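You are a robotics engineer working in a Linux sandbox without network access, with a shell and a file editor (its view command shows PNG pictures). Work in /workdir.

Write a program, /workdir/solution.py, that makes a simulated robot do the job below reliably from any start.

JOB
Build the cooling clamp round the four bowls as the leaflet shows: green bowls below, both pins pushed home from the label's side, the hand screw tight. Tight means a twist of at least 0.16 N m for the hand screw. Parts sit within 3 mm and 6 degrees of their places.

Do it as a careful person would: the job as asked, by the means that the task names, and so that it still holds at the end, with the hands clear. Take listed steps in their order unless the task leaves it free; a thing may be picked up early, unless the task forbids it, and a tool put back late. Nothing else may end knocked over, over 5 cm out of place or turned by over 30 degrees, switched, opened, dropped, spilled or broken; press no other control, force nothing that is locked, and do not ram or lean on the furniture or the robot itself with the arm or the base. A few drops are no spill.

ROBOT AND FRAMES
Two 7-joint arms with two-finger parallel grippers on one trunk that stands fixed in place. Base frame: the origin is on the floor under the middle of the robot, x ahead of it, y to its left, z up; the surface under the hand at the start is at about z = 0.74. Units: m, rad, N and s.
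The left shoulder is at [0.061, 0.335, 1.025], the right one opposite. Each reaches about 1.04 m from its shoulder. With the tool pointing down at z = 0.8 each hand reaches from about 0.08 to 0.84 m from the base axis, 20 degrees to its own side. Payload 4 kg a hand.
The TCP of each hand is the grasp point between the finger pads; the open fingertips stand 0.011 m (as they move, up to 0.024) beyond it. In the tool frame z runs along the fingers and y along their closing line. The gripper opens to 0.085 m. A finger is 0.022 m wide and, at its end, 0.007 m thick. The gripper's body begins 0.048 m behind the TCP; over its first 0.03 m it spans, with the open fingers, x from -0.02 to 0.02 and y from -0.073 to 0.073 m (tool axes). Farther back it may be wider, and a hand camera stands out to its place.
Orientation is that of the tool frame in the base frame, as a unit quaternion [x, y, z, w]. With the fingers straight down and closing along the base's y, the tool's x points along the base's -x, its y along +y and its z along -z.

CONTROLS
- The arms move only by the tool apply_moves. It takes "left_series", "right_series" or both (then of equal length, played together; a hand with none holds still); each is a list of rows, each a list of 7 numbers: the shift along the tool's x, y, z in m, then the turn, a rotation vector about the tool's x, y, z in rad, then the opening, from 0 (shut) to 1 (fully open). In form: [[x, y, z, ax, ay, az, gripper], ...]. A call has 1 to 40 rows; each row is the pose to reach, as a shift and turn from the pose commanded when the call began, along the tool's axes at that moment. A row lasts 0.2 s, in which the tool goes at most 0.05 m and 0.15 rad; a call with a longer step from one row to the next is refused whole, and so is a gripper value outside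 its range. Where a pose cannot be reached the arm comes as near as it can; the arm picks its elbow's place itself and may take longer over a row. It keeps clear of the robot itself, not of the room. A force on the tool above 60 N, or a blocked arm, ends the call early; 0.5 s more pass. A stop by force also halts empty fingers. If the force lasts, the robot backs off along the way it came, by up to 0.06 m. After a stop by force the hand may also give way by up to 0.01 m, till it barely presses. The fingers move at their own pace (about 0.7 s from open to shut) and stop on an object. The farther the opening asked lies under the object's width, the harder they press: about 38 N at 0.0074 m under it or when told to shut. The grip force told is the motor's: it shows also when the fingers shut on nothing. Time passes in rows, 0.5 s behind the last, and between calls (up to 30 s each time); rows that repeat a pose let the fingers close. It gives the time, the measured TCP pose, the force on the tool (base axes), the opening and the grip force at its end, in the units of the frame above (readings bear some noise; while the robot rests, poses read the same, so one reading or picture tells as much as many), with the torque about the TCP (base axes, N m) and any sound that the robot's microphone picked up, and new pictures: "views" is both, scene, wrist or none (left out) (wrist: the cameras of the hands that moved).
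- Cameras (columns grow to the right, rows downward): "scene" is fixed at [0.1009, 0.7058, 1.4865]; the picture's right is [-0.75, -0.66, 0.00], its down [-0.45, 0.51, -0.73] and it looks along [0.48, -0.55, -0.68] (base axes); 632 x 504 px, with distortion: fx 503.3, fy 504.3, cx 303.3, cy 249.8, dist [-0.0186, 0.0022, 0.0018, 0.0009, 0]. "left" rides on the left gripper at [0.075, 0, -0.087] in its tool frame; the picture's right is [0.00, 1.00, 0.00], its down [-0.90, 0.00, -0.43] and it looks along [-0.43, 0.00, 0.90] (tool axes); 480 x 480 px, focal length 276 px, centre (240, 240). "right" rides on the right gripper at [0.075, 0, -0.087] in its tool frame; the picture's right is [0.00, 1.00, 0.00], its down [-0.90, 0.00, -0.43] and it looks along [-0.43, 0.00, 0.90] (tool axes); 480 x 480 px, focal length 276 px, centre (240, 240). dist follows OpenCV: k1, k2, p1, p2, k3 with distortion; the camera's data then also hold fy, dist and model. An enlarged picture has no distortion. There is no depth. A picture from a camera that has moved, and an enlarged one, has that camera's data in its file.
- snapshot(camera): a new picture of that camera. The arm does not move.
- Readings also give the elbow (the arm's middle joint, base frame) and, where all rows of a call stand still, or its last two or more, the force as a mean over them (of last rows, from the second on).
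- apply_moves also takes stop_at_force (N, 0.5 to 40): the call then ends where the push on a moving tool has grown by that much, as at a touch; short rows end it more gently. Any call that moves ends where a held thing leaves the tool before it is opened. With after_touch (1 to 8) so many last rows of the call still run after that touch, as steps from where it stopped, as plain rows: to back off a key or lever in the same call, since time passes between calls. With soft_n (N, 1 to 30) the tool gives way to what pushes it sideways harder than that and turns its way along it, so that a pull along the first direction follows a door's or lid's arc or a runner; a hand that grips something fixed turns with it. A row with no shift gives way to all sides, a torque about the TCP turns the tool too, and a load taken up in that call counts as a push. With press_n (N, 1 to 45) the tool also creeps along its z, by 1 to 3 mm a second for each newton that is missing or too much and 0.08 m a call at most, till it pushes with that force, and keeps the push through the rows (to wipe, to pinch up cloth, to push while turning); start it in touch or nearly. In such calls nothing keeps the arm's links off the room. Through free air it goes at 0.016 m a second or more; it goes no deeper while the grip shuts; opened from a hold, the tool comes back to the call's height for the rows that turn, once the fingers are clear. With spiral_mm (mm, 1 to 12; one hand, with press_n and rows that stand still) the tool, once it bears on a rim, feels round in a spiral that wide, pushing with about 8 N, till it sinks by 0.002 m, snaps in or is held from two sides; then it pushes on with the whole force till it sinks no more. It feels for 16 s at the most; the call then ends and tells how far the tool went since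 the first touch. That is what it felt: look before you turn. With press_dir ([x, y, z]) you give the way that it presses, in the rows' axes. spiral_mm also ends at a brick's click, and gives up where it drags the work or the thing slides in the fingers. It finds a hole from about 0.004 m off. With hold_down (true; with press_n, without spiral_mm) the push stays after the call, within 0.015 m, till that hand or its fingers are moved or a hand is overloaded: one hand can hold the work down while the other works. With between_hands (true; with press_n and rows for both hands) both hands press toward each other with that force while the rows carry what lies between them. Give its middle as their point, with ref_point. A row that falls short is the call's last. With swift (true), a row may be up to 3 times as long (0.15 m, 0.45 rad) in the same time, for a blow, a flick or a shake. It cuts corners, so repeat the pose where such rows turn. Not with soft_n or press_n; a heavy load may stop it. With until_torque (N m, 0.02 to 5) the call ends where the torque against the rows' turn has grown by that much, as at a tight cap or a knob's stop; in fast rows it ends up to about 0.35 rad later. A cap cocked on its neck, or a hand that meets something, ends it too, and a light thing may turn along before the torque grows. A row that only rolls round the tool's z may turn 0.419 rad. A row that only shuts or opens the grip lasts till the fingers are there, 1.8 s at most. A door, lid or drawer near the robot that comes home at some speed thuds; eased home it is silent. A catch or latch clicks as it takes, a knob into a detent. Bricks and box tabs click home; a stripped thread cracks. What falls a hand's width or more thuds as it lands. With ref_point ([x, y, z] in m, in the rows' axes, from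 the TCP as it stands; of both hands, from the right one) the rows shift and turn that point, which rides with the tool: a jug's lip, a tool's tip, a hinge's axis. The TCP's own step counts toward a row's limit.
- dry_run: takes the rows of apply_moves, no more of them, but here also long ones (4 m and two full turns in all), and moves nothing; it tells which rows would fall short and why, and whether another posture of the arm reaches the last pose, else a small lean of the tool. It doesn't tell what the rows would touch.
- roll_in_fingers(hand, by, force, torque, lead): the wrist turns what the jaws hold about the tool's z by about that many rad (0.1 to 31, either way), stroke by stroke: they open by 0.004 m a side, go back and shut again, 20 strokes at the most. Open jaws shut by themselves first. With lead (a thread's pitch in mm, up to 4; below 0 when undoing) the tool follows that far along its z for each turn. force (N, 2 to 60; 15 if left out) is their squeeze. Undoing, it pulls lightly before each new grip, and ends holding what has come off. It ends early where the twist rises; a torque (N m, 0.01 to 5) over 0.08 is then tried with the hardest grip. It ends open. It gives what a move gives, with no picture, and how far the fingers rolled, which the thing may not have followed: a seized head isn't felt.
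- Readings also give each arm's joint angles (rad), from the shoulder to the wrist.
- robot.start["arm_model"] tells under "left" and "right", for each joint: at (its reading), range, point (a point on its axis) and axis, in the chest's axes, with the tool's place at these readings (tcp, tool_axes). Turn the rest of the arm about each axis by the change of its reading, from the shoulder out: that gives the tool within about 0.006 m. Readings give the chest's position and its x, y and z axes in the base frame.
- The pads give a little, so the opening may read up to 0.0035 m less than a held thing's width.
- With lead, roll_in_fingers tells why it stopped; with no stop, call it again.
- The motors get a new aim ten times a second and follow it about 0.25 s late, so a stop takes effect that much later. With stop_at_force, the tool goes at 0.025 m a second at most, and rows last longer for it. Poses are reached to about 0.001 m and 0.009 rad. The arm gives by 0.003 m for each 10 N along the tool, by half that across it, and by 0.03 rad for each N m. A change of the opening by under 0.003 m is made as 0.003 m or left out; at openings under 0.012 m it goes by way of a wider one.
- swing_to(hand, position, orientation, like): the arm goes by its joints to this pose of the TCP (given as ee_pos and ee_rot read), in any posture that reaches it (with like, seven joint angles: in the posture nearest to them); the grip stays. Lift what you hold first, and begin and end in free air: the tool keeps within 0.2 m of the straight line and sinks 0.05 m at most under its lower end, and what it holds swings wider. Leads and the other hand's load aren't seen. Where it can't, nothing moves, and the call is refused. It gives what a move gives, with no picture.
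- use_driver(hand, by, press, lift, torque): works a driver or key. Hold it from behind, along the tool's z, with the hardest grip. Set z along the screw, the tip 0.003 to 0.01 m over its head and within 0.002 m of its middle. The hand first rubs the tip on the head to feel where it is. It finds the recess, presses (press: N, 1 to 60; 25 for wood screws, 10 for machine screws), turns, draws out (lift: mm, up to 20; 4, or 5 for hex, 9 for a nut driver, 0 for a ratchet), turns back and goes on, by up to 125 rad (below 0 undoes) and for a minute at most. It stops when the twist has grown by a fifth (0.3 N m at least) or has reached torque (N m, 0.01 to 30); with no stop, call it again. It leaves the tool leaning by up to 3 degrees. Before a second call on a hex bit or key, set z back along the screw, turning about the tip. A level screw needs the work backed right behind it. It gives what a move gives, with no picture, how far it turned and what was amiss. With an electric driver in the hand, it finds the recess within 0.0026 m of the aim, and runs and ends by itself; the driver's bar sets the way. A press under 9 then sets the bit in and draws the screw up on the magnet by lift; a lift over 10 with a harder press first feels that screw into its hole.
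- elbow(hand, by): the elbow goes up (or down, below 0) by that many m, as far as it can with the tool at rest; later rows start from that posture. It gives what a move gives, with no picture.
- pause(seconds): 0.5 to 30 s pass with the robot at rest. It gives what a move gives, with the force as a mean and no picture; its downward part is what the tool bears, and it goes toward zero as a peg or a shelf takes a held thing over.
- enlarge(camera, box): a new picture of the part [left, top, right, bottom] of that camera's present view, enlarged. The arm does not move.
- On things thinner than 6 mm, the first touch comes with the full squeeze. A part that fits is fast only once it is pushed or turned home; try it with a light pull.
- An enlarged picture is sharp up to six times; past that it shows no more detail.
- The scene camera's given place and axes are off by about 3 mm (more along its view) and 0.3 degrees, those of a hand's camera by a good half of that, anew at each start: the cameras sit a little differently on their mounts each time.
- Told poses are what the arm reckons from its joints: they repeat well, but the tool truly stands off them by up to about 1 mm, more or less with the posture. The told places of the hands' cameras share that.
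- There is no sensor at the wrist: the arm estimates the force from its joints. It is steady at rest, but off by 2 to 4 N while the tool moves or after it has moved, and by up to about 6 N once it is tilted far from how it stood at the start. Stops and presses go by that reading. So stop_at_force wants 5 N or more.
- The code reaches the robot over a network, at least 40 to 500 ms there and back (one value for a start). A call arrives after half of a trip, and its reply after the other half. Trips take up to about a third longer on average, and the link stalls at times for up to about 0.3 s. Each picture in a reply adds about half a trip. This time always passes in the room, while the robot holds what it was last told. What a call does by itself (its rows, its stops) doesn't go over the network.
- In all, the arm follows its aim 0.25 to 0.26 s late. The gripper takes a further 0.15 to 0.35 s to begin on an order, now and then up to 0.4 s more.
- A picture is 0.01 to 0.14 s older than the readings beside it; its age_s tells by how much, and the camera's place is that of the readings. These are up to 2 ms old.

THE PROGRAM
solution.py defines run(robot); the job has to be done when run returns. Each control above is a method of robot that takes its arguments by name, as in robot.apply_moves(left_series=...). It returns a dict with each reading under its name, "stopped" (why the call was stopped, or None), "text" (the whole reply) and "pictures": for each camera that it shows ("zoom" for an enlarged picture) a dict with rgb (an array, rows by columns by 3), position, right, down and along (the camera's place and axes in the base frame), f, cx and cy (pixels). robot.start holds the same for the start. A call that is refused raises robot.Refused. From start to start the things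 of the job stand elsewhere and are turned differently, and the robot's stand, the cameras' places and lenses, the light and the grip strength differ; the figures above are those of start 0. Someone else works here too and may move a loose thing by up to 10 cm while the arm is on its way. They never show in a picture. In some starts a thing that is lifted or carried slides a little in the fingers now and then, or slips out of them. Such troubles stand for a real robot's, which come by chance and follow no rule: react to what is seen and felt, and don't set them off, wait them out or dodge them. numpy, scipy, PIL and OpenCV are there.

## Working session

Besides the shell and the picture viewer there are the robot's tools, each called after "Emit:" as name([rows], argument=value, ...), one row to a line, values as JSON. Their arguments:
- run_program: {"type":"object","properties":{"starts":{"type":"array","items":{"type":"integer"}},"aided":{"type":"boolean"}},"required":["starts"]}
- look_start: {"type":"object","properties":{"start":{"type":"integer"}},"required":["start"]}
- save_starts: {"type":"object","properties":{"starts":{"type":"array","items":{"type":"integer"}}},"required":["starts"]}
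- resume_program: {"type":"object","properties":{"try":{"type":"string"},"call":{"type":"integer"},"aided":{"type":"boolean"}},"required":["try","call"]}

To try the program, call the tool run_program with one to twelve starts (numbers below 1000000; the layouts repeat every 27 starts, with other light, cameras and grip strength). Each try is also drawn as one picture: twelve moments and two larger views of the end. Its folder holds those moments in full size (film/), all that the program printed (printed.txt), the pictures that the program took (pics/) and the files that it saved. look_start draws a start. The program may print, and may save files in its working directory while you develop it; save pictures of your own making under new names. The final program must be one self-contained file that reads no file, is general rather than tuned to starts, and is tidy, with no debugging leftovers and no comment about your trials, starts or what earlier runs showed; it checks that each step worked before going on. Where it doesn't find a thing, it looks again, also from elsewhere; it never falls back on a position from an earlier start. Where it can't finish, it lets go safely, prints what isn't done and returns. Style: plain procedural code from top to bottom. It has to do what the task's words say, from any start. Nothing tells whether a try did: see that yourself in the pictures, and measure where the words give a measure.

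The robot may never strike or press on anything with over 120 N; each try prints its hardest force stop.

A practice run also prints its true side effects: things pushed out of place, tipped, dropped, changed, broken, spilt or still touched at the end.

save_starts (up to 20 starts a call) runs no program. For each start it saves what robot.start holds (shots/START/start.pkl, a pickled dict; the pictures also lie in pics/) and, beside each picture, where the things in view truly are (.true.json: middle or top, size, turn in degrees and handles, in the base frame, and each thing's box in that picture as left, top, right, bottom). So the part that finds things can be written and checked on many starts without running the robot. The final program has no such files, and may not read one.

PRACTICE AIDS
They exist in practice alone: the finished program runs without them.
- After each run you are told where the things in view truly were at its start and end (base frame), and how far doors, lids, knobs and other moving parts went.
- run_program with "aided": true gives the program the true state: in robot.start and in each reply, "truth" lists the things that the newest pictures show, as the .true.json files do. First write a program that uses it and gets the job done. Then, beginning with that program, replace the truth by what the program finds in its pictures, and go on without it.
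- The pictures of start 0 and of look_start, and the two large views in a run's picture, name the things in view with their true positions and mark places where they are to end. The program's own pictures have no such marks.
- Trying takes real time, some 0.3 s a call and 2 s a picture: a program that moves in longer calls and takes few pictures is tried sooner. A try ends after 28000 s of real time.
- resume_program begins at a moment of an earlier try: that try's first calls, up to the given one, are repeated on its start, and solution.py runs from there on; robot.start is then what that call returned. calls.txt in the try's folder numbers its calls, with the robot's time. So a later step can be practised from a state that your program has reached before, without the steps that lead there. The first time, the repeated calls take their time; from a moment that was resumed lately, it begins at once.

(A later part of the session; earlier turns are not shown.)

```bash
cd /workdir && cat dev/src/f_steps.py
```

```text
# ---------------------------------------------------------------- picking parts up

# For each kind of part: the opening with which to come, and the least and most gap while it is held.
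GAPS = {"rod": (0.026, 0.007, 0.013), "green bowl": (0.0255, 0.003, 0.016), "gold bowl": (0.0255, 0.003, 0.016),
        "former": (0.06, 0.031, 0.04), "yoke": (0.054, 0.028, 0.036), "pin": (0.027, 0.0095, 0.016),
        "screw": (0.06, 0.031, 0.043)}


def levelled(pose):
    """The pose without its turn about its own axis."""
    lean = np.cross(Z, pose[:3, 2])
    return frame(pose[:3, 3], turn(lean / (np.linalg.norm(lean) + 1e-9), tilt(pose)))


def lengthwise(pose):
    """A frame on a lying part with x toward its tip and y level."""
    across = unit(np.cross(Z, -pose[:3, 2]))
    return frame(pose[:3, 3], np.array([-pose[:3, 2], across, np.cross(-pose[:3, 2], across)]).T)


def end_for_end(rod):
    return rod @ frame(0.075 * Z, turn(X, 180))


def pinch(tip, yaw, pitch, gap, roll=0.0):
    """The tool's pose that has the middle of its fingertips at this point once they have closed to the gap."""
    return frame(tip, turn(X, roll) @ tool_axes(yaw, pitch)) @ frame(-fingertip(gap) * Z)


def holds_of(thing, hand):
    """The ways for a hand to take hold of a thing so that it can build it in: (cost, tool pose)."""
    kind, pose, side = thing["kind"], thing["pose"], SIDE[hand]
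    if kind == "rod" and abs(pose[2, 2]) > 0.8:
        top = carry(pose if pose[2, 2] > 0 else end_for_end(pose), 0.068 * Z)
        return [(abs(yaw) / 40, frame(top, tool_axes(yaw, 20))) for yaw in range(-90, 91, 15)]
    if kind == "rod":
        return [(cost + 40 * (pose[2, 3] - end[2, 3]).clip(0), lengthwise(end) @ pinch(tip, yaw, pitch, 0.01))
                for end in (pose @ frame(0.075 * Z), end_for_end(pose) @ frame(0.075 * Z))
                for cost, tip, yaw, pitch in ((0, (0.0165, 0, 0.0041), 180, -50), (1, (0.018, 0, 0.0027), 180, -40),
                                              (2, (0.019, 0, 0.001), 0, 30), (2, (0.019, 0, 0.001), 180, -30))]
    if kind == "pin":
        return [(cost, lengthwise(pose) @ pinch((x, 0, z), yaw, pitch, 0.013))
                for cost, x, z, yaw, pitch in ((0, -0.0115, -0.0062, 0, 25), (1, -0.0125, -0.0042, 0, 8))]
    if kind == "screw" and tilt(pose) > 35:
        return [(0, lengthwise(pose) @ pinch((0.013, 0, -0.005), yaw, pitch, 0.038))
                for yaw, pitch in ((0, 58), (180, -58))]
    if kind == "screw":
        poses = [pose @ frame(0.007 * Z, tool_axes(yaw, 15)) @ frame(-0.002 * X) for yaw in range(0, 360, 60)]
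        return [(abs(lean_and_yaw(hand, hold)[1]) / 60, hold) for hold in poses]
    if kind == "yoke":
        return [(abs(pitch + 25) / 10, pose @ pinch(-0.0075 * Z, yaw, pitch, 0.032))
                for yaw in (90, -90) for pitch in (-25, -35)]
    if kind == "former":
        return [(abs(yaw) / 60, levelled(pose) @ frame(-0.002 * Z, tool_axes(yaw, 12))) for yaw in range(-120, 121, 15)]
    rims = [frame(0.062 * heading(angle) + 0.0005 * Z, tool_axes(angle - 90 * side, 0, -48 * side))
            for angle in range(0, 360, 10)]
    return [(abs(wrapped(bearing(rim[:3, 3]) - 180)) / 120, levelled(pose) @ rim @ frame(-0.0015 * Z)) for rim in rims]


def makeshift_holds_of(thing, hand):
    """Ways to take hold of a small part that are only good for moving it into the open."""
    kind, pose = thing["kind"], thing["pose"]
    if kind not in ("rod", "pin", "screw") or abs(pose[2, 2]) > 0.85:
        return []
    spots = {"rod": (-0.005, -0.02, -0.0375, -0.055, -0.07), "pin": (-0.017, -0.009), "screw": (0, 0.007)}[kind]
    return [(abs(pitch) / 30 + abs(roll) / 10, lengthwise(pose) @ pinch((x, 0, z), yaw, pitch, GAPS[kind][1], roll))
            for x, yaw, roll in itertools.product(spots, (0, 180), (-30, -15, 0, 15, 30))
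            for z, pitch in ((-0.003, 0), (-0.001, 20), (-0.001, -20))]


def plan_grasp(thing, hands):
    """Gives the hand, its pose, and whether that hold is one for building the thing in."""
    kind, pose = thing["kind"], thing["pose"]
    left_of_base = pose[1, 3] - state["base"][1, 3]
    nearer = "left" if left_of_base > (-0.06 if kind == "yoke" or "bowl" in kind else 0.06) else "right"
    solids = obstacles(thing) + [s for s in state["holders"] if flat(s.mean(0) - middle_of(kind, pose)) > 0.008]
    for holds, takers in ((holds_of, hands), (makeshift_holds_of, HANDS)):
        options = [(cost + 3 * (hand != nearer), hand, hold) for hand in takers for cost, hold in holds(thing, hand)]
        with contextlib.suppress(RuntimeError):
            return *best_option(options, GAPS[kind][0], solids, 0.04), holds is holds_of
    raise RuntimeError(f"no hand gets at the {kind}")


def gripping(hand, kind):
    return GAPS[kind][1] < finger_gap(hand) < GAPS[kind][2]


def held_pose(hand):
    return tool_pose(hand) @ state["load"][hand]["pose"]


def held_solids(hand):
    return solids_of(state["load"][hand]["kind"], held_pose(hand))


def check_load(hand):
    load = state["load"][hand]
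    if load and finger_gap(hand) < 0.002:
        state["lost"][load["kind"]] = middle_of(load["kind"], held_pose(hand))
        state["load"][hand] = None
        raise RuntimeError(f"the {load['kind']} has slipped out of the fingers")


def centred_between_pads(kind, in_hand):
    """Closing fingers bring a part's axis into their middle plane."""
    axis = in_hand[:3, 1 if kind == "yoke" else 2]
    swing = np.cross(axis, unit(axis * [1, 0, 1]))
    return frame(in_hand[:3, 3] * [1, 0, 1], Rotation.from_rotvec(swing).as_matrix() @ in_hand[:3, :3])


def fetch(thing, hands):
    """Looks at a thing from close by and takes hold of it. Gives the hand that holds it."""
    kind, planned_for = thing["kind"], thing["pose"]
    hand, grasp, proper = plan_grasp(thing, hands)
    state["opening"][hand] = GAPS[kind][0] / 0.085
    aside = 0.045 * np.sign(grasp[2, 1] + 0.2 * (grasp[:3, 1] @ (tool_pose(hand) - grasp)[:3, 3]))
    views = []
    for offset in ((-0.03, aside, -0.09), (-0.03, 0, -0.06)):
        travel(hand, with_room(hand, within_reach(hand, raised(grasp @ frame(offset), 0.015))))
        views.append(look_at(hand, thing, 0.015))
    if not (measure(views[1:], thing, 0.005, GOOD_FIT - 0.2) and measure(views, thing, 0.003, GOOD_FIT - 0.17)):
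        raise RuntimeError(f"the {kind} is no longer where it was")
    grasp = thing["pose"] @ np.linalg.inv(planned_for) @ grasp

    glide(hand, grasp @ frame(-0.04 * Z), step=0.02)
    settle(hand, grasp @ frame(-0.032 * Z))
    glide(hand, grasp, step=0.004, stop_at_force=10)
    arrived = is_at(hand, grasp, 0.003, 3)
    if arrived:
        set_gap(hand, 0)
    if not arrived or not gripping(hand, kind):
        set_gap(hand, GAPS[kind][0])
        glide(hand, grasp @ frame(-0.05 * Z), step=0.015)
        raise RuntimeError(f"the fingers did not get hold of the {kind}")

    in_hand = np.linalg.inv(tool_pose(hand)) @ thing["pose"]
    if kind == "rod" and np.linalg.norm(in_hand[:3, 3]) < np.linalg.norm(end_for_end(in_hand)[:3, 3]):
        in_hand = end_for_end(in_hand)
    if "bowl" not in kind:
        in_hand = centred_between_pads(kind, in_hand)
    forget(thing)
    state["load"][hand] = {"kind": kind, "pose": in_hand, "taken at": tool_pose(hand), "tries left": 3 * proper}
    return hand


def lift(hand):
    glide(hand, raised(tool_pose(hand), 0.04), step=0.008)
    check_load(hand)


def lower(hand, goal, force=9):
    """Goes down to the goal gently. Gives how far above it the tool stopped."""
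    glide(hand, goal, step=0.002, stop_at_force=force)
    check_load(hand)
    return tool_pose(hand)[2, 3] - goal[2, 3]


def relax(hand):
    """Gives way until the hand hardly presses on anything."""
    for _ in range(4):
        if np.linalg.norm(force_on(hand)) > 6:
            glide(hand, frame(0.0004 * force_on(hand)) @ tool_pose(hand), step=0.003)


def let_go(hand, retreat):
    """Opens the fingers a little and draws the hand back."""
    state["load"][hand] = None
    set_gap(hand, finger_gap(hand) + 0.014)
    glide(hand, frame(retreat) @ tool_pose(hand), step=0.01)


def set_down(hand):
    """Sets the held part down where the board has most room, the way up that it was when it was taken."""
    load, points = state["load"][hand], loaded_hand_points(hand)
    board = state["surroundings"][0].mean(0)
    spots = board + np.array(list(itertools.product(np.linspace(-0.1, 0.1, 7), np.linspace(-0.39, 0.39, 27), [0])))
    clutter = np.vstack(obstacles()[len(SURROUNDINGS):] + state["holders"] + [drum(0.07, 0, 0, state["base"][:3, 3])])
    room = np.linalg.norm(spots[:, None, :2] - clutter[:, :2], axis=2).min(1).clip(0, 0.09)
    costs = 2 * np.linalg.norm(spots - tool_pose(hand)[:3, 3], axis=1) + 60 * (0.09 - room)
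    options = []
    for number, yaw in itertools.product(np.argsort(costs)[:8], range(0, 360, 30)):
        pose = frame(0 * Z, turn(Z, yaw) @ load["taken at"][:3, :3])
        pose[:2, 3] = (spots[number] - middle_of(load["kind"], pose @ load["pose"]))[:2]
        pose[2, 3] = state["board"] - carry(pose, points)[:, 2].min()
        options.append((costs[number] + abs(lean_and_yaw(hand, pose)[1]) / 90, hand, pose))
    pose = best_option(options, finger_gap(hand) + 0.014, obstacles() + state["holders"])[1]
    travel(hand, raised(pose, 0.025))
    lower(hand, raised(pose, -0.008), 6)
    state["lost"][load["kind"]] = middle_of(load["kind"], held_pose(hand))
    let_go(hand, 0.01 * Z - 0.04 * tool_pose(hand)[:3, 2])


# ---------------------------------------------------------------- seeing how a part sits in the fingers

# Ever larger slides between the pads: the handicap that a fit gets for each, the shift (m) and the swing (degrees).
SLIDES = ((0, 0.0012, 1), (0.06, 0.004, 4), (0.12, 0.01, 9), (0.2, 0.015, 20))


def look_at_load(hand):
    view = behind_obstacles(look(hand, held_solids(hand), 0.015))
    check_load(hand)
    return view


def look_past_load(hand):
    return behind(look(hand), held_solids(hand))


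def look_from_side(hand):
    """The other hand's view of the held part, shifted so that both cameras agree on where the base is."""
    helper, thing = other(hand), thing_at(state["load"][hand]["kind"], held_pose(hand))
    yaws = [yaw for yaw in np.arange(-50, 51, 25) - 90 * SIDE[helper] if abs(heading(yaw) @ tool_pose(hand)[:3, 1]) > 0.7]
    go_to_see(helper, thing, 0.3, (45, 55), yaws, range(-90, 91, 45))
    seen, support = fit_base(behind(look(helper), solids_of_hand(hand)), state["base"], 0.004)
    view = look_at(helper, thing, 0.03)
    view["eye"] += (state["base"] - seen)[:3, 3] * (support > GOOD_FIT)
    return behind(behind_obstacles(view), solids_of_hand(hand))


def fit_load(hand, view, slides, needed):
    """Takes the held part's pose from a view, with as small a slide as will do. Tells whether it shows there."""
    load, tool, supposed = state["load"][hand], tool_pose(hand), held_pose(hand)
    kind, (x, y, z) = load["kind"], tool[:3, :3].T
    about_pads = np.r_[tool[:3, :3] @ np.cross(Y, load["pose"][:3, 3] - 0.012 * Z), y]
    turns = {"screw": [15 * supposed[:3, 2]], "yoke": [0.5 * Z], "former": [x], "pin": [Z], "rod": [0.5 * x]}
    play = 0.002 if "bowl" in kind else 0.0005
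    best = needed
    for handicap, shift, swing in slides:
        if best < 1 - handicap:
            ways = freedoms([shift * x, shift * z, play * y], turns.get(kind, [3 * x, 3 * z]))
            pose, support = fit_part([view], kind, supposed, np.vstack([ways, np.radians(swing) * about_pads]))
            if support - handicap > best:
                best, load["pose"] = support - handicap, np.linalg.inv(tool) @ pose
    return best > needed


def measure_load(hand, doubt=False):
    """Finds how the part sits in the fingers now. A thin one that may have slid also needs a look from the side."""
    kind, slides = state["load"][hand]["kind"], SLIDES
    if kind in ("rod", "pin"):
        if not doubt and fit_load(hand, look_at_load(hand), SLIDES[:1], 0.8):
            return
        with contextlib.suppress(RuntimeError):
            if fit_load(hand, look_from_side(hand), SLIDES, 0.55):
                slides = SLIDES[:2]
    if not fit_load(hand, look_at_load(hand), slides, 0.5):
        raise RuntimeError(f"it does not show how the {kind} sits in the fingers")


# ---------------------------------------------------------------- bringing parts to their places
# A place is the pose that a part is to have in the base's frame.

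def tool_for(hand, place):
    """The tool's pose that puts the held part at a place."""
    return state["base"] @ place @ np.linalg.inv(state["load"][hand]["pose"])


def aim_for(hand, place):
    """The tool's pose that puts a round held part at a place, turned about its axis as it is now."""
    offset = (state["base"] @ place)[:3, :3].T @ held_pose(hand)[:3, :3]
    spin = np.degrees(np.arctan2(offset[1, 0] - offset[0, 1], offset[0, 0] + offset[1, 1]))
    return tool_for(hand, place @ frame(0 * Z, turn(Z, spin)))


def hover(hand, place, height, yaw, spins=range(0, 360, 10), solids=None, doubt=False):
    """Brings the held part above its place, with the hand's yaw near the one asked, and measures part and base."""
    for _ in range(4):
        poses = [tool_for(hand, place @ frame(0 * Z, turn(Z, spin))) for spin in spins]
        options = [(min(abs(lean_and_yaw(hand, pose)[1] - yaw) / 25, 5), hand, pose) for pose in poses]
        travel(hand, raised(best_option(options, finger_gap(hand) + 0.014, solids or obstacles())[1], height))
        view = look_past_load(hand)
        if update_base(view):
            supposed = np.vstack(held_solids(hand))
            measure_load(hand, doubt)
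            if np.abs(np.vstack(held_solids(hand)) - supposed).max() < 0.008:
                return
        elif not find_base(view):
            search_base()
    raise RuntimeError("the part and the base do not hold still")


def feel_for_hole(hand, direction):
    rows = [[0.0] * 6 + [state["opening"][hand]]] * 5
    command("apply_moves", **{hand + "_series": rows}, press_n=12, spiral_mm=5,
            press_dir=list(direction @ tool_pose(hand)[:3, :3]))
    check_load(hand)


def thread_on(hand, place, depth, aim):
    """Lowers the held part into its hole or over its tenons, which it first meets `depth` above its place."""
    for attempt in range(3):
        settle(hand, raised(aim(hand, place), depth + 0.007))
        measure_load(hand, doubt=attempt > 0)
        goal = aim(hand, place)
        settle(hand, raised(goal, depth + 0.004))
        short = lower(hand, raised(goal, -0.002)) - 0.002
        if short > 0.6 * depth and attempt > 0:
            feel_for_hole(hand, -Z)
            short = tool_pose(hand)[2, 3] - goal[2, 3]
        if short < min(0.4 * depth, 0.005 + 0.003 * attempt):
            let_go(hand, 0.04 * Z)
            return
        glide(hand, raised(tool_pose(hand), max(depth + 0.008 - short, 0.008)), step=0.005)
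        check_load(hand)
        update_base(look_past_load(hand))
    raise RuntimeError("the part does not go down to its place")


def put_rod(hand, place):
    hover(hand, place, 0.038, 0)
    thread_on(hand, place, 0.024, aim_for)


def put_bowl(hand, place):
    """The finger under the rim cannot follow into a bowl below, so later bowls are let go a little higher."""
    above_rods = 0.112 - place[2, 3]
    posts_and_rods = solids_of("base", state["base"])[1:5] + built_solids(["rod"])
    hover(hand, place, above_rods + 0.006, 100 * SIDE[hand], solids=posts_and_rods)
    settle(hand, raised(aim_for(hand, place), above_rods - 0.023))
    measure_load(hand)
    goal = aim_for(hand, place)
    settle(hand, raised(goal, above_rods - 0.025))
    if lower(hand, raised(goal, 0.02 if built_solids(["green bowl"]) else 0.003), 7) > 0.012:
        lift(hand)
        raise RuntimeError("something is in the bowl's way")
    let_go(hand, 0.035 * unit((tool_pose(hand) - state["base"])[:3, 3] * [1, 1, 0]) + 0.02 * Z)
    glide(hand, raised(tool_pose(hand), 0.025))


def stack_offset(view):
    """How far the view shows the top bowl's rim off the base's middle, or None if it does not show."""
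    place = [place for kind, place in state["built"] if "bowl" in kind][-1]
    ways = freedoms([0.003 * X, 0.003 * Y, 0.002 * Z], [X, Y])
    rim, support = fit_part([behind(view, built_solids(["rod"]))], "gold bowl", state["base"] @ place, ways)
    return (rim - state["base"])[:3, 3] * [1, 1, 0] if support > GOOD_FIT else None


def put_former(hand, place):
    """Presses the former into the bowls, and pushes their stack to the middle with it. It has 3 mm of play in them."""
    hover(hand, place, 0.05, 0)
    settle(hand, raised(aim_for(hand, place), 0.028))
    measure_load(hand)
    goal = aim_for(hand, place)
    settle(hand, raised(goal, 0.024))
    seat = raised(goal, lower(hand, raised(goal, -0.01), 15) - 0.01)
    settle(hand, raised(seat, 0.003))
    stroke, last_way = 0.003, 0 * X
    for _ in range(5):
        view = look(hand)
        check_load(hand)
        update_base(behind(view, held_solids(hand)))
        offset, goal = stack_offset(view), aim_for(hand, place)
        goal[2, 3] = seat[2, 3] + 0.002
        if offset is None or flat(offset) < 0.001:
            break
        stroke, last_way = np.clip(stroke - offset @ last_way, 0.002, 0.006), -unit(offset)
        glide(hand, frame(stroke * last_way) @ goal, step=0.001)
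    settle(hand, goal)
    lower(hand, raised(goal, -0.006), 8)
    let_go(hand, 0.04 * Z)


def put_yoke(hand, place):
    hover(hand, frame(-0.045 * X) @ place, 0.045, 90 * SIDE[hand], spins=(0, 180))
    place = place @ frame(0 * Z, turn(Z, 180 * (held_pose(hand)[:3, 0] @ state["base"][:3, 0] < 0)))
    thread_on(hand, place, 0.034, tool_for)


def hold_clamp(hand):
    """Takes the yoke by its middle and braces it down and toward the label."""
    hold = state["base"] @ pinch(0.0895 * Z, 90 * SIDE[hand], -30, 0.032)
    state["opening"][hand] = 0.052 / 0.085
    travel(hand, raised(hold, 0.03))
    settle(hand, raised(hold, 0.02))
    glide(hand, hold, step=0.004, stop_at_force=10)
    set_gap(hand, 0)
    if not gripping(hand, "yoke"):
        raise RuntimeError("the other hand did not get hold of the yoke")
    glide(hand, frame(-0.018 * Z - 0.003 * state["base"][:3, 0]) @ tool_pose(hand), step=0.003)


def release_clamp(hand):
    relax(hand)
    set_gap(hand, 0.052)
    glide(hand, raised(tool_pose(hand), 0.04), step=0.01)
    park(hand)


def start_pin(hand, place):
    """Lines the held pin up and slides it in with little force, until its tip is seen to be in the tenon."""
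    for attempt in range(4):
        settle(hand, aim_for(hand, frame((-0.052, 0, 0.001)) @ place))
        if attempt == 3 or not fit_load(hand, look_at_load(hand), SLIDES[:1], 0.6):
            raise RuntimeError("the pin does not go into the tenon")
        update_base(look_past_load(hand))
        settle(hand, aim_for(hand, frame(-0.047 * X) @ place))
        stopped = glide(hand, aim_for(hand, frame(-0.026 * X) @ place), step=0.003, stop_at_force=9 + 3 * attempt)
        check_load(hand)
        if stopped and attempt > 0:
            feel_for_hole(hand, state["base"][:3, 0])
        if update_base(look_past_load(hand)) and in_tenon(held_pose(hand)):
            return
        glide(hand, frame(-0.012 * state["base"][:3, 0]) @ tool_pose(hand), step=0.003)


def put_pin(hand, place):
    """The push aims well past home, as both arms give."""
    pin = held_pose(hand)
    spin = place[:3, :3].T @ lengthwise(pin)[:3, :3].T @ pin[:3, :3]
    hover(hand, frame(-0.063 * X) @ place @ frame(0 * Z, spin), 0.004, 0, spins=(0,), doubt=True)
    try:
        hold_clamp(other(hand))
        start_pin(hand, place)
        ahead = state["base"][:3, 0]
        to_go = (aim_for(hand, place) - tool_pose(hand))[:3, 3] @ ahead
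        glide(hand, frame((to_go + 0.014) * ahead) @ tool_pose(hand), step=0.003, stop_at_force=26)
        relax(hand)
        let_go(hand, 0.04 * Z - 0.01 * ahead)
    finally:
        release_clamp(other(hand))


def press_pin(hand, thing, place):
    """Pushes a pin that stands out of its tenon home with the shut fingertips."""
    ahead = state["base"][:3, 0]
    home = state["base"] @ pinch(place[:3, 3] + (-0.028, 0, -0.004), 0, 15, 0)
    start = frame(((thing["pose"] - state["base"] @ place)[:3, 3] @ ahead - 0.008) * ahead) @ home
    park(other(hand))
    state["opening"][hand] = 0.0
    travel(hand, raised(start, 0.02))
    settle(hand, start)
    try:
        hold_clamp(other(hand))
        glide(hand, frame(0.022 * ahead) @ home, step=0.003, stop_at_force=40)
        relax(hand)
        glide(hand, frame(-0.01 * ahead) @ tool_pose(hand), frame(0.04 * Z - 0.01 * ahead) @ tool_pose(hand), step=0.01)
    finally:
        release_clamp(other(hand))


def put_screw(hand, place):
    hover(hand, place, 0.025, 0)
    thread_on(hand, place, 0.013, aim_for)


# ---------------------------------------------------------------- checking the work

# How far a part may be seen off its place: sideways (m), in height (m) and in lean (degrees).
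# The former centres and levels the bowls later on.
TOLERANCE = {"rod": (0.0025, 0.004, 5), "green bowl": (0.007, 0.007, 9), "gold bowl": (0.007, 0.007, 9),
             "former": (0.002, 0.005, 4), "yoke": (0.003, 0.006, 3), "pin": (0.0022, 0.004, 5),
             "screw": (0.003, 0.005, 6)}


def in_place(thing, place, slack=0.0):
    kind, pose = thing["kind"], np.linalg.inv(state["base"]) @ thing["pose"]
    miss = middle_of(kind, pose) - middle_of(kind, place)
    sideways, height, lean = TOLERANCE[kind]
    leans = tilt(np.linalg.inv(place) @ pose)
    if kind == "rod":
        leans = min(leans, 180 - leans)
    return flat(miss) < sideways + slack and abs(miss[2]) < height + slack and leans < lean


def inspect(hand, kind, place):
    """Looks at a part that has just been put at its place. Gives it as it is found there, and the view."""
    thing = thing_at(kind, state["base"] @ place)
    state["things"].append(thing)
    try:
        go_to_see(hand, thing, 0.22 if kind in ("yoke", "rod") else 0.18, (30,) if kind == "rod" else (0,))
        view = behind(look(hand), solids_of(kind, thing["pose"]))
        if not update_base(view) and not find_base(view):
            search_base()
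    finally:
        forget(thing)
    thing["pose"] = state["base"] @ place
    view = look_at(hand, thing, 0.025 if kind in ("former", "pin") else 0.012)
    if not measure([view], thing, 0.004, GOOD_FIT - 0.1):
        state["lost"][kind] = thing["pose"][:3, 3]
        raise RuntimeError(f"the {kind} does not show at its place")
    state["things"].append(thing)
    return thing, view


def stack_centred(view, slack):
    offset = stack_offset(view)
    return offset is not None and flat(offset) < 0.002 + slack


# ---------------------------------------------------------------- the steps of the leaflet

def build_in(kind, place, put):
    """Fetches a part and puts it in, again and again until a look shows it in its place. Tells whether it is."""
    hands = HANDS if kind != "pin" else ["left" if place[1, 3] > 0 else "right"]
    hand, thing = hands[0], None
    for attempt in range(12):
        state["whim"], slack = 0.3 * attempt, min(0.0003 * attempt, 0.0008)
        try:
            if not state["load"][hand]:
                thing = thing or search(kind, place) or search(kind, place)
                if thing is None:
                    return False
                if kind != "former" and in_place(thing, place, slack):
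                    break
                if kind == "pin" and in_tenon(thing["pose"]):
                    hand = hands[0]
                    press_pin(hand, thing, place)
                    forget(thing)
                else:
                    hand = fetch(thing, hands)
                    lift(hand)
            load, thing = state["load"][hand], None
            if load and load["tries left"] == 0:
                set_down(hand)
                continue
            if load:
                load["tries left"] -= 1
                put(hand, place)
            thing, view = inspect(hand, kind, place)
            if in_place(thing, place, slack) and (kind != "former" or stack_centred(view, slack)):
                break
            print(f"The {kind} is not quite in its place.")
        except RuntimeError as trouble:
            print(f"Trying again: {trouble}.")
            thing = None
    else:
        return False
    forget(thing)
    state["built"].append((kind, place))
    state["whim"] = 0.0
    return True


def turn_knob(height):
    """Turns the hand screw in, with the TCP this high over the base. Gives the hand and whether the twist was reached."""
    grasps = [(0, hand, state["base"] @ frame(height * Z, tool_axes(90 * SIDE[hand]))) for hand in HANDS]
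    hand, grasp = best_option(grasps, 0.06, [], 0.03)
    state["opening"][hand] = 0.06 / 0.085
    travel(hand, raised(grasp, 0.04))
    if not update_base(look(hand)):
        raise RuntimeError("the base does not show under the hand screw")
    grasp[:2, 3] = state["base"][:2, 3]
    settle(hand, raised(grasp, 0.02))
    glide(hand, grasp, step=0.004, stop_at_force=10)
    settle(hand, grasp)
    for _ in range(8):
        stopped = command("roll_in_fingers", hand=hand, by=20, force=25, lead=1.5, torque=0.28)["stopped"]
        if stopped:
            break
    set_gap(hand, 0.062)
    glide(hand, raised(tool_pose(hand), 0.05), step=0.01)
    return hand, "torque asked for" in (stopped or "")


def tighten_screw():
    """Turns the knob until the twist is well over what counts as tight, and checks that the screw has gone down."""
    state["built"] = [(kind, place) for kind, place in state["built"] if kind != "screw"]
    place, top = frame(0.116 * Z), 0.125
    for attempt in range(4):
        state["whim"] = float(attempt)
        try:
            hand, tight = turn_knob(top + 0.007)
            screw = inspect(hand, "screw", place)[0]
            forget(screw)
            if tight and in_place(screw, place):
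                return True
            top = np.clip((screw["pose"] - state["base"])[2, 3], 0.116, 0.125)
        except RuntimeError as trouble:
            print(f"Trying again: {trouble}.")
    return False


STEPS = ([(f"rod {i + 1}", "rod", frame(SOCKETS[i]), put_rod) for i in range(4)]
         + [(f"bowl {i + 1}", "green bowl" if i < 2 else "gold bowl", frame((0.0328 + 0.0042 * i) * Z), put_bowl)
            for i in range(4)]
         + [("former", "former", frame(0.074 * Z), put_former), ("yoke", "yoke", frame(0.096 * Z), put_yoke)]
         + [(f"pin {i + 1}", "pin", frame(POSTS[i] + (-0.016, 0, 0.1), turn(Y, -90)), put_pin) for i in range(2)]
         + [("hand screw", "screw", frame(0.125 * Z), put_screw)])


def start_up(robot):
    """Calibrates the cameras, and finds the base and as many of the parts as show."""
    start = robot.start
    chest = frame(start["chest position"], np.transpose(start["chest axes"]))
    state.update(robot=robot, reading=dict(start), camera={}, base=None, things=[], built=[], holders=[], lost={},
                 surroundings=[], load=dict.fromkeys(HANDS), opening=dict.fromkeys(HANDS, 1.0), board=0.752, whim=0.0,
                 area=((0.3, 0.86), (-0.6, 0.75)), dice=np.random.default_rng(0),
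                 posture={hand: start[hand + "_joint angles"] for hand in HANDS},
                 shoulder={hand: carry(chest, start["arm_model"][hand]["point"][1]) for hand in HANDS})
    calibrated = {hand: calibrate_camera(hand, start["pictures"][hand]) for hand in HANDS}
    if not any(find_base(hand_view(hand, start["pictures"][hand])) for hand in HANDS):
        search_base()
    state["surroundings"] = [carry(state["base"], solid) for solid in SURROUNDINGS]
    for number, (hand, pose) in enumerate(lookouts()):
        if number < 3 or number < 8 and any(map(missing, COUNT)):
            go_to_lookout(hand, pose)
            if not calibrated[hand]:
                calibrated[hand] = calibrate_camera(hand, command("snapshot", camera=hand)["pictures"][hand])
            take_stock(hand, COUNT)
    for thing in state["things"]:
        if thing["kind"] in HOLDERS:
            foot = middle_of(thing["kind"], thing["pose"]) * [1, 1, 0] + state["board"] * Z
            state["holders"].append(HOLDERS[thing["kind"]] + foot)


def run(robot):
    not_done = [name for name, *_ in STEPS] + ["tightening the hand screw"]
    try:
        start_up(robot)
        for _, kind, place, put in STEPS:
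            if not build_in(kind, place, put):
                break
            not_done.pop(0)
        if len(not_done) == 1 and tighten_screw():
            not_done.pop(0)
    except RuntimeError as trouble:
        print(f"Giving up: {trouble}.")
    for hand in sorted(HANDS, key=lambda hand: not state["load"][hand]):
        with contextlib.suppress(RuntimeError):
            if state["load"][hand]:
                set_down(hand)
        with contextlib.suppress(RuntimeError):
            park(hand)
    print("Not done: " + ", ".join(not_done) + "." if not_done else "The clamp is built and the hand screw is tight.")
```

```bash
cd /workdir && cat dev/debug.py dev/resume.py dev/inject.py dev/lg.sh dev/views.py dev/st.py dev/lib.py dev/ed.py; ls runs | tail -30; ls runs/*21* | head -30; nproc
```

```text
# ===== development wrapper (not part of the final program) =====
import pickle as _pk, time as _tm, traceback as _tb, sys as _sys
_LOG = open('log.txt', 'w'); _V = []; _N = [0]
_NAME = {'base':'clamp base','rod':'guide rod','green bowl':'green foil bowl','gold bowl':'gold foil bowl','former':'wooden former','yoke':'yoke bar','pin':'locking pin','screw':'hand screw'}
_CEN = {'base':(0,0,.053),'rod':(0,0,.0375),'green bowl':(0,0,-.0155),'gold bowl':(0,0,-.0155),'former':(0,0,-.028),'yoke':(0,0,-.007),'pin':(0,0,-.016),'screw':(0,0,-.021)}
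def _f(v, k=1000, d=1): return '[' + ' '.join(f'{x*k:.{d}f}' for x in np.ravel(v)) + ']'
def _log(*a):
    print(f"{_N[0]:3d} {state.get('reading',{}).get('time',0):6.1f}", *a, file=_LOG); _LOG.flush()
def _who(n=2, d=3):
    f = _sys._getframe(n); out = []
    while f and len(out) < d:
        if not f.f_code.co_name.startswith(('_', '<')): out.append(f.f_code.co_name)
        f = f.f_back
    return '<'.join(out)
_truth = [[]]; _LIMIT = 950
_command = command
def _cmd(name, **a):
    _N[0] += 1
    if _N[0] > _LIMIT: raise SystemError('call limit')
    r = _command(name, **a)
    if r.get('truth'): _truth[0] = r['truth']
    if name in ('snapshot', 'enlarge'): return r
    extra = [l for l in r['text'].split('\n') if l and not l.startswith(('left_','right_','chest','time','truth','every row','left joints','right joints'))]
    if name == 'dry_run':
        if extra: _log('dry', extra)
        return r
    h = a.get('hand') or ('left' if 'left_series' in a else 'right')
    t = tool_pose(h)
    _log(h[0].upper(), _who(), len(a.get(h+'_series', ())), _f(t[:3,3]), 'yaw %.0f' % lean_and_yaw(h, t)[1], 'F', _f(force_on(h),1), 'gap %.1f/%.0f' % (finger_gap(h)*1000, r[h+'_grip_force']), ('J' + _f(r[h+'_joint angles'],1,1)) if 'travel' in _who() or name != 'apply_moves' else '', ('!! %s' % extra) if extra else '')
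    return r
command = _cmd
_hand_view = hand_view
def _hv(hand, picture):
    v = _hand_view(hand, picture); v['id'] = len(_V); v['truth'] = _truth[0]
    _V.append(dict(picture={k: (cv2.imencode('.png', x)[1] if k == 'rgb' else x) for k, x in picture.items()}, hand=hand, tool=tool_pose(hand), gap=finger_gap(hand), truth=_truth[0], who=_who(2, 5), call=_N[0], fits=[],
                   state=_pk.loads(_pk.dumps({k: ([{a: (b.__name__ if callable(b) else b) for a, b in t.items() if a != 'views'} for t in x] if k == 'things' else x) for k, x in state.items() if k not in ('robot', 'reading')}))))
    return v
hand_view = _hv
_fit_part = fit_part
def _fp(views, kind, pose, ways, outline=None):
    p, s = _fit_part(views, kind, pose, ways, outline)
    c = carry(p, _CEN[kind]); T = [t for t in views[-1].get('truth') or [] if t['name'] == _NAME[kind]]
    e = ''
    if T:
        t = min(T, key=lambda t: np.linalg.norm(c - t['centre'])); e = f"err {_f(c - t['centre'])} truth {_f(t['centre'],1000,0)} y{t['yaw']:.0f} t{t['tilt']}"
    who = _who(2, 4)
    if not (who.startswith('measure<take_stock') and views[-1]['f'] < 280 ):
        _log('   fit', kind, who, 'v', [v.get('id') for v in views], 'sup %.2f' % s, 'moved', _f(p[:3,3] - pose[:3,3]), '%.1fdeg' % np.degrees(Rotation.from_matrix(p[:3,:3] @ pose[:3,:3].T).magnitude()), 'tilt %.1f' % tilt(p), e)
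    for v in views:
        if 'id' in v: _V[v['id']]['fits'].append((kind, (outline or LOOKS[kind][0]).__name__, pose, p, s, ways, who))
    return p, s
fit_part = _fp
_CK = {}
def _snap(): return _pk.loads(_pk.dumps({k: ([{a: (b.__name__ if callable(b) else b) for a, b in t.items()} for t in x] if k == 'things' else {a: b for a, b in x.items() if a not in ('pictures', 'truth')} if k == 'reading' else x) for k, x in state.items() if k != 'robot'}))
_build_in = build_in
def _bi(kind, place, put):
    name = STEPS[len(state['built'])][0]
    _CK[_N[0]] = (name, _snap()); _pk.dump(_CK, open('ck.pkl', 'wb'))
    _log('=====', name); _STEP[0] = name
    r = _build_in(kind, place, put)
    _log('===== result', name, r)
    return r
build_in = _bi; _STEP = [None]
_print = print
def _pr(*a, **k):
    if 'file' not in k: _log('PRINT', *a)
    _print(*a, **k)
print = _pr
_run = run
def run(robot):
    t0 = _tm.time(); c0 = _tm.process_time()
    try: _run(robot)
    except Exception:
        _log(_tb.format_exc()); _print(_tb.format_exc()[-600:])
    _log('END real %.0f cpu %.0f views %d' % (_tm.time() - t0, _tm.process_time() - c0, len(_V)))
    _pk.dump(_V, open('views.pkl', 'wb'))
"""python3 dev/resume.py RUN.START 'step name' [extra.py] : builds a solution that goes on from that step"""
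import sys,glob,pickle,base64,subprocess
r,s=sys.argv[1].split('.'); d=glob.glob(f'/workdir/runs/{int(r):03d}_start{s}')[0]
CK=pickle.load(open(d+'/ck.pkl','rb')); call,(name,st)=[(c,x) for c,x in CK.items() if x[0]==sys.argv[2]][0]
open('/tmp/res.py','w').write(f'''
import base64 as _b64
def start_up(robot):
    state.update(_pk.loads(_b64.b64decode({base64.b64encode(pickle.dumps(st))!r}))); state['robot']=robot; state['reading'].update(robot.start); _N[0]={call}
    for t in state['things']: t['outline']=globals()[t['outline']]
    STEPS[:]=STEPS[[s[0] for s in STEPS].index({name!r}):]
'''+(open(sys.argv[3]).read() if len(sys.argv)>3 else ''))
subprocess.run(['/workdir/dev/build.sh','/tmp/res.py']); print('resume',d.split('/')[-1],'call',call)
"""python3 dev/inject.py 'start:step=frac,step=slide;...' : debug build that lets parts fall / fakes slides"""
import sys,pickle,subprocess
plan={}
for item in sys.argv[1].split(';'):
    s,steps=item.split(':'); S=pickle.load(open(f'/workdir/shots/{int(s)}/start.pkl','rb'))
    plan[tuple(round(x,3) for x in S['left_ee_pos'])]=dict(x.split('=') for x in steps.split(','))
open('/tmp/inj.py','w').write(f'''
_PLAN = {plan!r}
_travel = travel; _glide = glide
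def _plan():
    p = state['robot'].start['left_ee_pos']
    return next((v for k, v in _PLAN.items() if np.abs(np.subtract(k, p)).max() < 0.0015), {{}})
def _tr(hand, goal):
    global glide
    what = _plan().pop(_STEP[0], None) if _sys._getframe(1).f_code.co_name == 'hover' else None
    if what and what[0] == 's':
        ang, d = map(float, what[1:].split('/')); L = state['load'][hand]
        L['pose'] = frame(0.012 * Z + d * 0.001 * unit(np.array([0.5, 0, 1.]))) @ frame(0 * Z, turn(Y, ang)) @ frame(-0.012 * Z) @ L['pose']
        _log('INJECT slide', what)
    elif what:
        def g(h, *poses, **o):
            global glide
            glide = _glide; n = max(1, int(len(poses) * float(what)) - 2); _log('INJECT drop', what)
            _glide(h, *poses[:n], **o); state['opening'][h] = min(1, (finger_gap(h) + 0.02) / 0.085)
            _glide(h, *poses[n:n + 4], **o); set_gap(h, 0)
        glide = g
    try: _travel(hand, goal)
    finally: glide = _glide
travel = _tr
''')
subprocess.run(['/workdir/dev/build.sh','/tmp/inj.py'])
#!/bin/bash
# lg.sh run[.start] from to [width]: compact log between call numbers
r=${1%%.*}; s=${1#*.}; [ "$s" = "$1" ] && s='*'
d=$(ls -d /workdir/runs/$(printf %03d $r)_start$s | head -1); awk -v a=${2:-0} -v b=${3:-9999} '$1+0>=a && $1+0<=b || !/^ *[0-9]+ /' $d/log.txt | sed -E 's/^ *([0-9]+) +[0-9.]+ +/\1 /; s/glide<//; s/<(do_step|run|start_up|put_[a-z]+)//g; s/fit_base<//; s/ tilt 0.0//; s/ 0.0deg//; s/\.0\b//g' | cut -c1-${4:-190}
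"""python3 dev/views.py run ids... [k=0.8] [cols=4] : draws saved views with their last fits"""
import sys; sys.path.insert(0,'/workdir/dev')
from lib import *
import cv2
def get(g,run):
    run=str(run); d=glob.glob(f"/workdir/runs/{int(run.split('.')[0]):03d}_start{(run.split('.')+['*'])[1]}")[0]
    return pickle.load(open(d+'/views.pkl','rb'))
def restore(g,r):
    st=g['state']; st.clear(); st.update(pickle.loads(pickle.dumps(r['state'])))
    for t in st['things']: t['outline']=g[t['outline']]
    h=r['hand']; st['reading']={h+'_ee_pos':r['tool'][:3,3],h+'_ee_rot':g['Rotation'].from_matrix(r['tool'][:3,:3]).as_quat(),h+'_finger_gap':r['gap']}
    p=dict(r['picture']); p['rgb']=cv2.imdecode(p['rgb'],1)
    v=g['hand_view'](h,p); v['truth']=r['truth']; return v
if __name__=='__main__':
    g=load(None); o=dict(a.split('=') for a in sys.argv[1:] if '=' in a); A=[a for a in sys.argv[1:] if '=' not in a]
    ims=[];lab=[];C={}
    for a in A[1:] if ':' not in A[0] else A:
        run,i=(a.split(':') if ':' in a else (A[0],a))
        if run not in C: C[run]=get(g,run)
        r=C[run][int(i)]; v=restore(g,r)
        fits=r['fits'] if o.get('all') else list({(f[0],tuple(np.round(f[3][:3,3]/.03))):f for f in r['fits']}.values())
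        if o.get('raw'): fits=[]
        if o.get('cover'): v['colour']=v['colour']+(v['cover']>0)[...,None]*np.float32([.3,0,.5])
        ims.append(draw(g,v,[(g[f[1]],f[3],('cyan' if f[0] in('yoke',) else 'red') if f[4]>.6 else 'magenta') for f in fits if f[1] in g],k=float(o.get('k',.8))));lab.append(f"{run}:{i} {r['who'][:48]}")
    montage(ims,min(len(ims),int(o.get('cols',4))),labels=lab)
import sys; sys.path.insert(0,'/workdir/dev')
from lib import *
import cv2
def rundir(rs):
    r,s=rs.split('.'); return f'/workdir/runs/{int(r):03d}_start{s}'
def views(rs): return pickle.load(open(rundir(rs)+'/views.pkl','rb'))
def restore(g,V,i):
    """state as it was when view i was taken; gives the view"""
    v=V[i]; st=g['state']; st.clear(); st.update(pickle.loads(pickle.dumps(v['state'])))
    for t in st['things']: t['outline']=g[t['outline']]
    R=g['Rotation']; h=v['hand']; o=g['other'](h)
    st['reading']={h+'_ee_pos':v['tool'][:3,3],h+'_ee_rot':R.from_matrix(v['tool'][:3,:3]).as_quat(),h+'_finger_gap':v['gap'],o+'_ee_pos':[.52,.38*g['SIDE'][o],1.03],o+'_ee_rot':[0,1,0,0],o+'_finger_gap':.085}
    p=dict(v['picture']); p['rgb']=cv2.imdecode(p['rgb'],-1)
    g['command']=lambda *a,**k:{'text':''}
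    return g['hand_view'](h,p)
def things(g):
    for t in g['state']['things']: print('  ',t['kind'],t['outline'].__name__,(g['middle_of'](t['kind'],t['pose'])*1000).round(),'tilt %.0f'%g['tilt'](t['pose']))
import glob,json,pickle,sys,os
import numpy as np
from PIL import Image, ImageDraw
def load(parts='abc'):
    g={}
    src=''.join(open(f).read() for f in sorted(glob.glob('/workdir/dev/src/*.py')) if parts is None or os.path.basename(f)[0] in parts)
    open('/tmp/src_all.py','w').write(src)
    exec(compile(src,'/tmp/src_all.py','exec'),g); return g
def shot(s,h):
    st=pickle.load(open(f'/workdir/shots/{s}/start.pkl','rb'))
    T=json.load(open(f'/workdir/shots/{s}/pics/000_{h}.true.json'))['things']
    return st,st['pictures'][h],T
def draw(g,view,items,k=2,gain=1.0,box=None):
    c=view['colour']; G=c[...,0]-(c[...,1]+c[...,2])/3
    rgb=np.clip((np.exp(np.dstack([G+c[...,1],G,G+c[...,2]])+5.1)-8)*gain,0,255).astype(np.uint8)
    im=Image.fromarray(rgb); o=np.zeros(2)
    if box is not None: im=im.crop(box); o=np.array(box[:2])
    im=im.resize((int(im.size[0]*k),int(im.size[1]*k)),Image.BICUBIC); d=ImageDraw.Draw(im)
    for outline,pose,col in items:
        rows=outline(g['carry'](np.linalg.inv(pose),view['eye'])); P=g['carry'](pose,rows[:,:3])
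        P=P[g['visible'](view,P,g['project'](view,P))]
        for u,v in (g['project'](view,P)+0.5-o)*k: d.ellipse([u-1,v-1,u+1,v+1],fill=col)
    return im
def montage(ims,cols,out='/tmp/a.png',labels=None):
    w=max(i.size[0] for i in ims);h=max(i.size[1] for i in ims)
    M=Image.new('RGB',(w*cols,h*((len(ims)+cols-1)//cols)))
    for i,im in enumerate(ims):
        M.paste(im,(w*(i%cols),h*(i//cols)))
        if labels: ImageDraw.Draw(M).text((w*(i%cols)+3,h*(i//cols)+3),labels[i],fill=(255,255,0))
    M.save(out)
np.set_printoptions(precision=4,suppress=True,linewidth=180)
def residuals(g,view,outline,pose,reach=6,faint=0.05):
    """per point offset (mm, along image normal = outward) ; nan if unseen"""
    rows=outline(g['carry'](np.linalg.inv(pose),view['eye'])); P=g['carry'](pose,rows[:,:3]); px=g['project'](view,P)
    d=g['unit'](g['project'](view,P+1e-4*rows[:,3:6]@pose[:3,:3].T)-px); n=d[:,::-1]*[-1,1]
    c,step=g['edge_profiles'](view,px,n,rows[:,6:],reach); r=np.arange(len(c))
    pk=np.argmax(c*np.exp(-0.5*((np.arange(33)-16)/7.)**2),1).clip(1,31); b,t,a=(c[r,pk+k] for k in(-1,0,1))
    off=(pk-16+(0.5*(a-b)/np.maximum(2*t-a-b,1e-6)).clip(-1,1))*step*np.linalg.norm(P-view['eye'],axis=1)/view['f']*1000
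    ok=(t>faint)&g['visible'](view,P,px)
    return np.where(ok,off,np.nan)
def calib(g,s,h):
    st,p,T=shot(s,h)
    tool=g['frame'](st[h+'_ee_pos'],g['Rotation'].from_quat(st[h+'_ee_rot']).as_matrix())
    grey=g['grey_level'](p['rgb']); v=g['make_view'](p,grey,np.zeros(3))
    pose,sup=g['fit']([v],g['pads_outline'],tool,g['freedoms'](0.005*np.eye(3),[0.5*v['axes'][2]]))
    return grey, v['axes']@(tool[:3,3]-pose[:3,3])
def old(g,f,h,cache={}):
    if h not in cache: cache[h]=calib(g,0,h)
    grey,off=cache[h]; p=pickle.load(open('/workdir/runs/'+f+'.pkl','rb'))
    v=g['make_view'](p,grey,np.array([p['right'],p['down'],p['along']]).T@off); v['raw']=p
    return v
def shape_fit(g,mk,q,data,sig=0.0005,iters=5,reach_mm=2.0,ways=None,prior=2.0):
    """data: list of (view,pose). Fits q (m) and per-view pose shifts."""
    q=np.array(q,float); poses=[p.copy() for v,p in data]; q0=q.copy()
    ways=g['freedoms'](sig*np.eye(3),[0.2*np.array([0,0,1.])]) if ways is None else ways; tot=np.zeros((len(data),len(ways)))
    for it in range(iters):
        A=[];b=[]
        for i,(v,_) in enumerate(data):
            pose=poses[i]; o=mk(q); eye=g['carry'](np.linalg.inv(pose),v['eye']); rows=o(eye); P=g['carry'](pose,rows[:,:3]); px=g['project'](v,P)
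            dist=np.linalg.norm(P-v['eye'],axis=1); k=dist/v['f']*1000
            r=residuals(g,v,o,pose,reach=max(4,reach_mm/np.median(k)*(1 if it<3 else .6)))
            d=g['unit'](g['project'](v,P+1e-4*rows[:,3:6]@pose[:3,:3].T)-px); n=d[:,::-1]*[-1,1]
            J=np.zeros((len(r),len(q)+len(data)*len(ways)))
            for j in range(len(q)):
                dq=np.zeros(len(q));dq[j]=1e-6
                J[:,j]=((g['project'](v,g['carry'](pose,mk(q+dq)(eye)[:,:3]))-px)*n).sum(1)*k*1000
            for j,w in enumerate(ways):
                J[:,len(q)+i*len(ways)+j]=((g['project'](v,g['carry'](g['nudged'](pose,.01*w),rows[:,:3]))-px)*n).sum(1)*k*100
            ok=np.isfinite(r); A.append(J[ok]);b.append(r[ok])
        A=np.vstack(A);b=np.concatenate(b); x=np.zeros(A.shape[1])
        pr=np.r_[np.full(len(q),1/prior**2),np.ones(tot.size)]; x0=np.r_[(q-q0)*1000,tot.ravel()]
        for _ in range(8):
            w=1/(1+((b-A@x)/0.25)**2)/0.3**2
            x=np.linalg.solve(A.T*w@A+np.diag(pr),A.T*w@b-pr*x0)
        q+=x[:len(q)]/1000; m=x[len(q):].reshape(tot.shape); tot+=m
        poses=[g['nudged'](p,mm@ways) for p,mm in zip(poses,m)]
    print('q mm',(q*1000).round(2),'med res',np.median(np.abs(b-A@x)).round(3)); print('  shifts',[((p[:3,3]-d[1][:3,3])*1000).round(1).tolist() for p,d in zip(poses,data)])
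    return q,poses
import glob
def rep(old,new,count=1):
    hits=[f for f in sorted(glob.glob('/workdir/dev/src/*.py')) if old in open(f).read()]
    assert len(hits)==1,(len(hits),old[:80])
    s=open(hits[0]).read(); assert count==0 or s.count(old)==count,(s.count(old),old[:80])
    open(hits[0],'w').write(s.replace(old,new))
def fn(name,new):
    """replace a whole top-level function"""
    import re
    hits=[f for f in sorted(glob.glob('/workdir/dev/src/*.py')) if re.search(r'^def '+name+r'\(',open(f).read(),re.M)]
    assert len(hits)==1,(name,hits)
    s=open(hits[0]).read(); a=re.search(r'^def '+name+r'\(',s,re.M).start()
    m=re.search(r'\n\n\n(?=\S)',s[a:]); b=a+m.start() if m else len(s.rstrip('\n'))
    new=new.strip('\n')
    open(hits[0],'w').write(s[:a]+new+s[b:] if new else (s[:a]+s[b+3:] if m else s[:a].rstrip('\n')+'\n'))
017_start2
018_start1
019_start1
019_start2
019_start3
019_start4
020_start10
020_start11
020_start12
020_start13
020_start14
020_start17
020_start3
020_start5
020_start6
020_start7
020_start8
020_start9
021_start1
021_start10
021_start12
021_start13
021_start14
021_start15
021_start16
021_start17
021_start18
021_start2
021_start4
021_start8
runs/021_start1:
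calls.txt
ck.pkl
film
film.png
log.txt
pics
printed.txt
solution.py
views.pkl

runs/021_start10:
calls.txt
ck.pkl
film
film.png
log.txt
pics
printed.txt
solution.py
views.pkl

runs/021_start12:
calls.txt
ck.pkl
film
film.png
log.txt
pics
printed.txt
2
```

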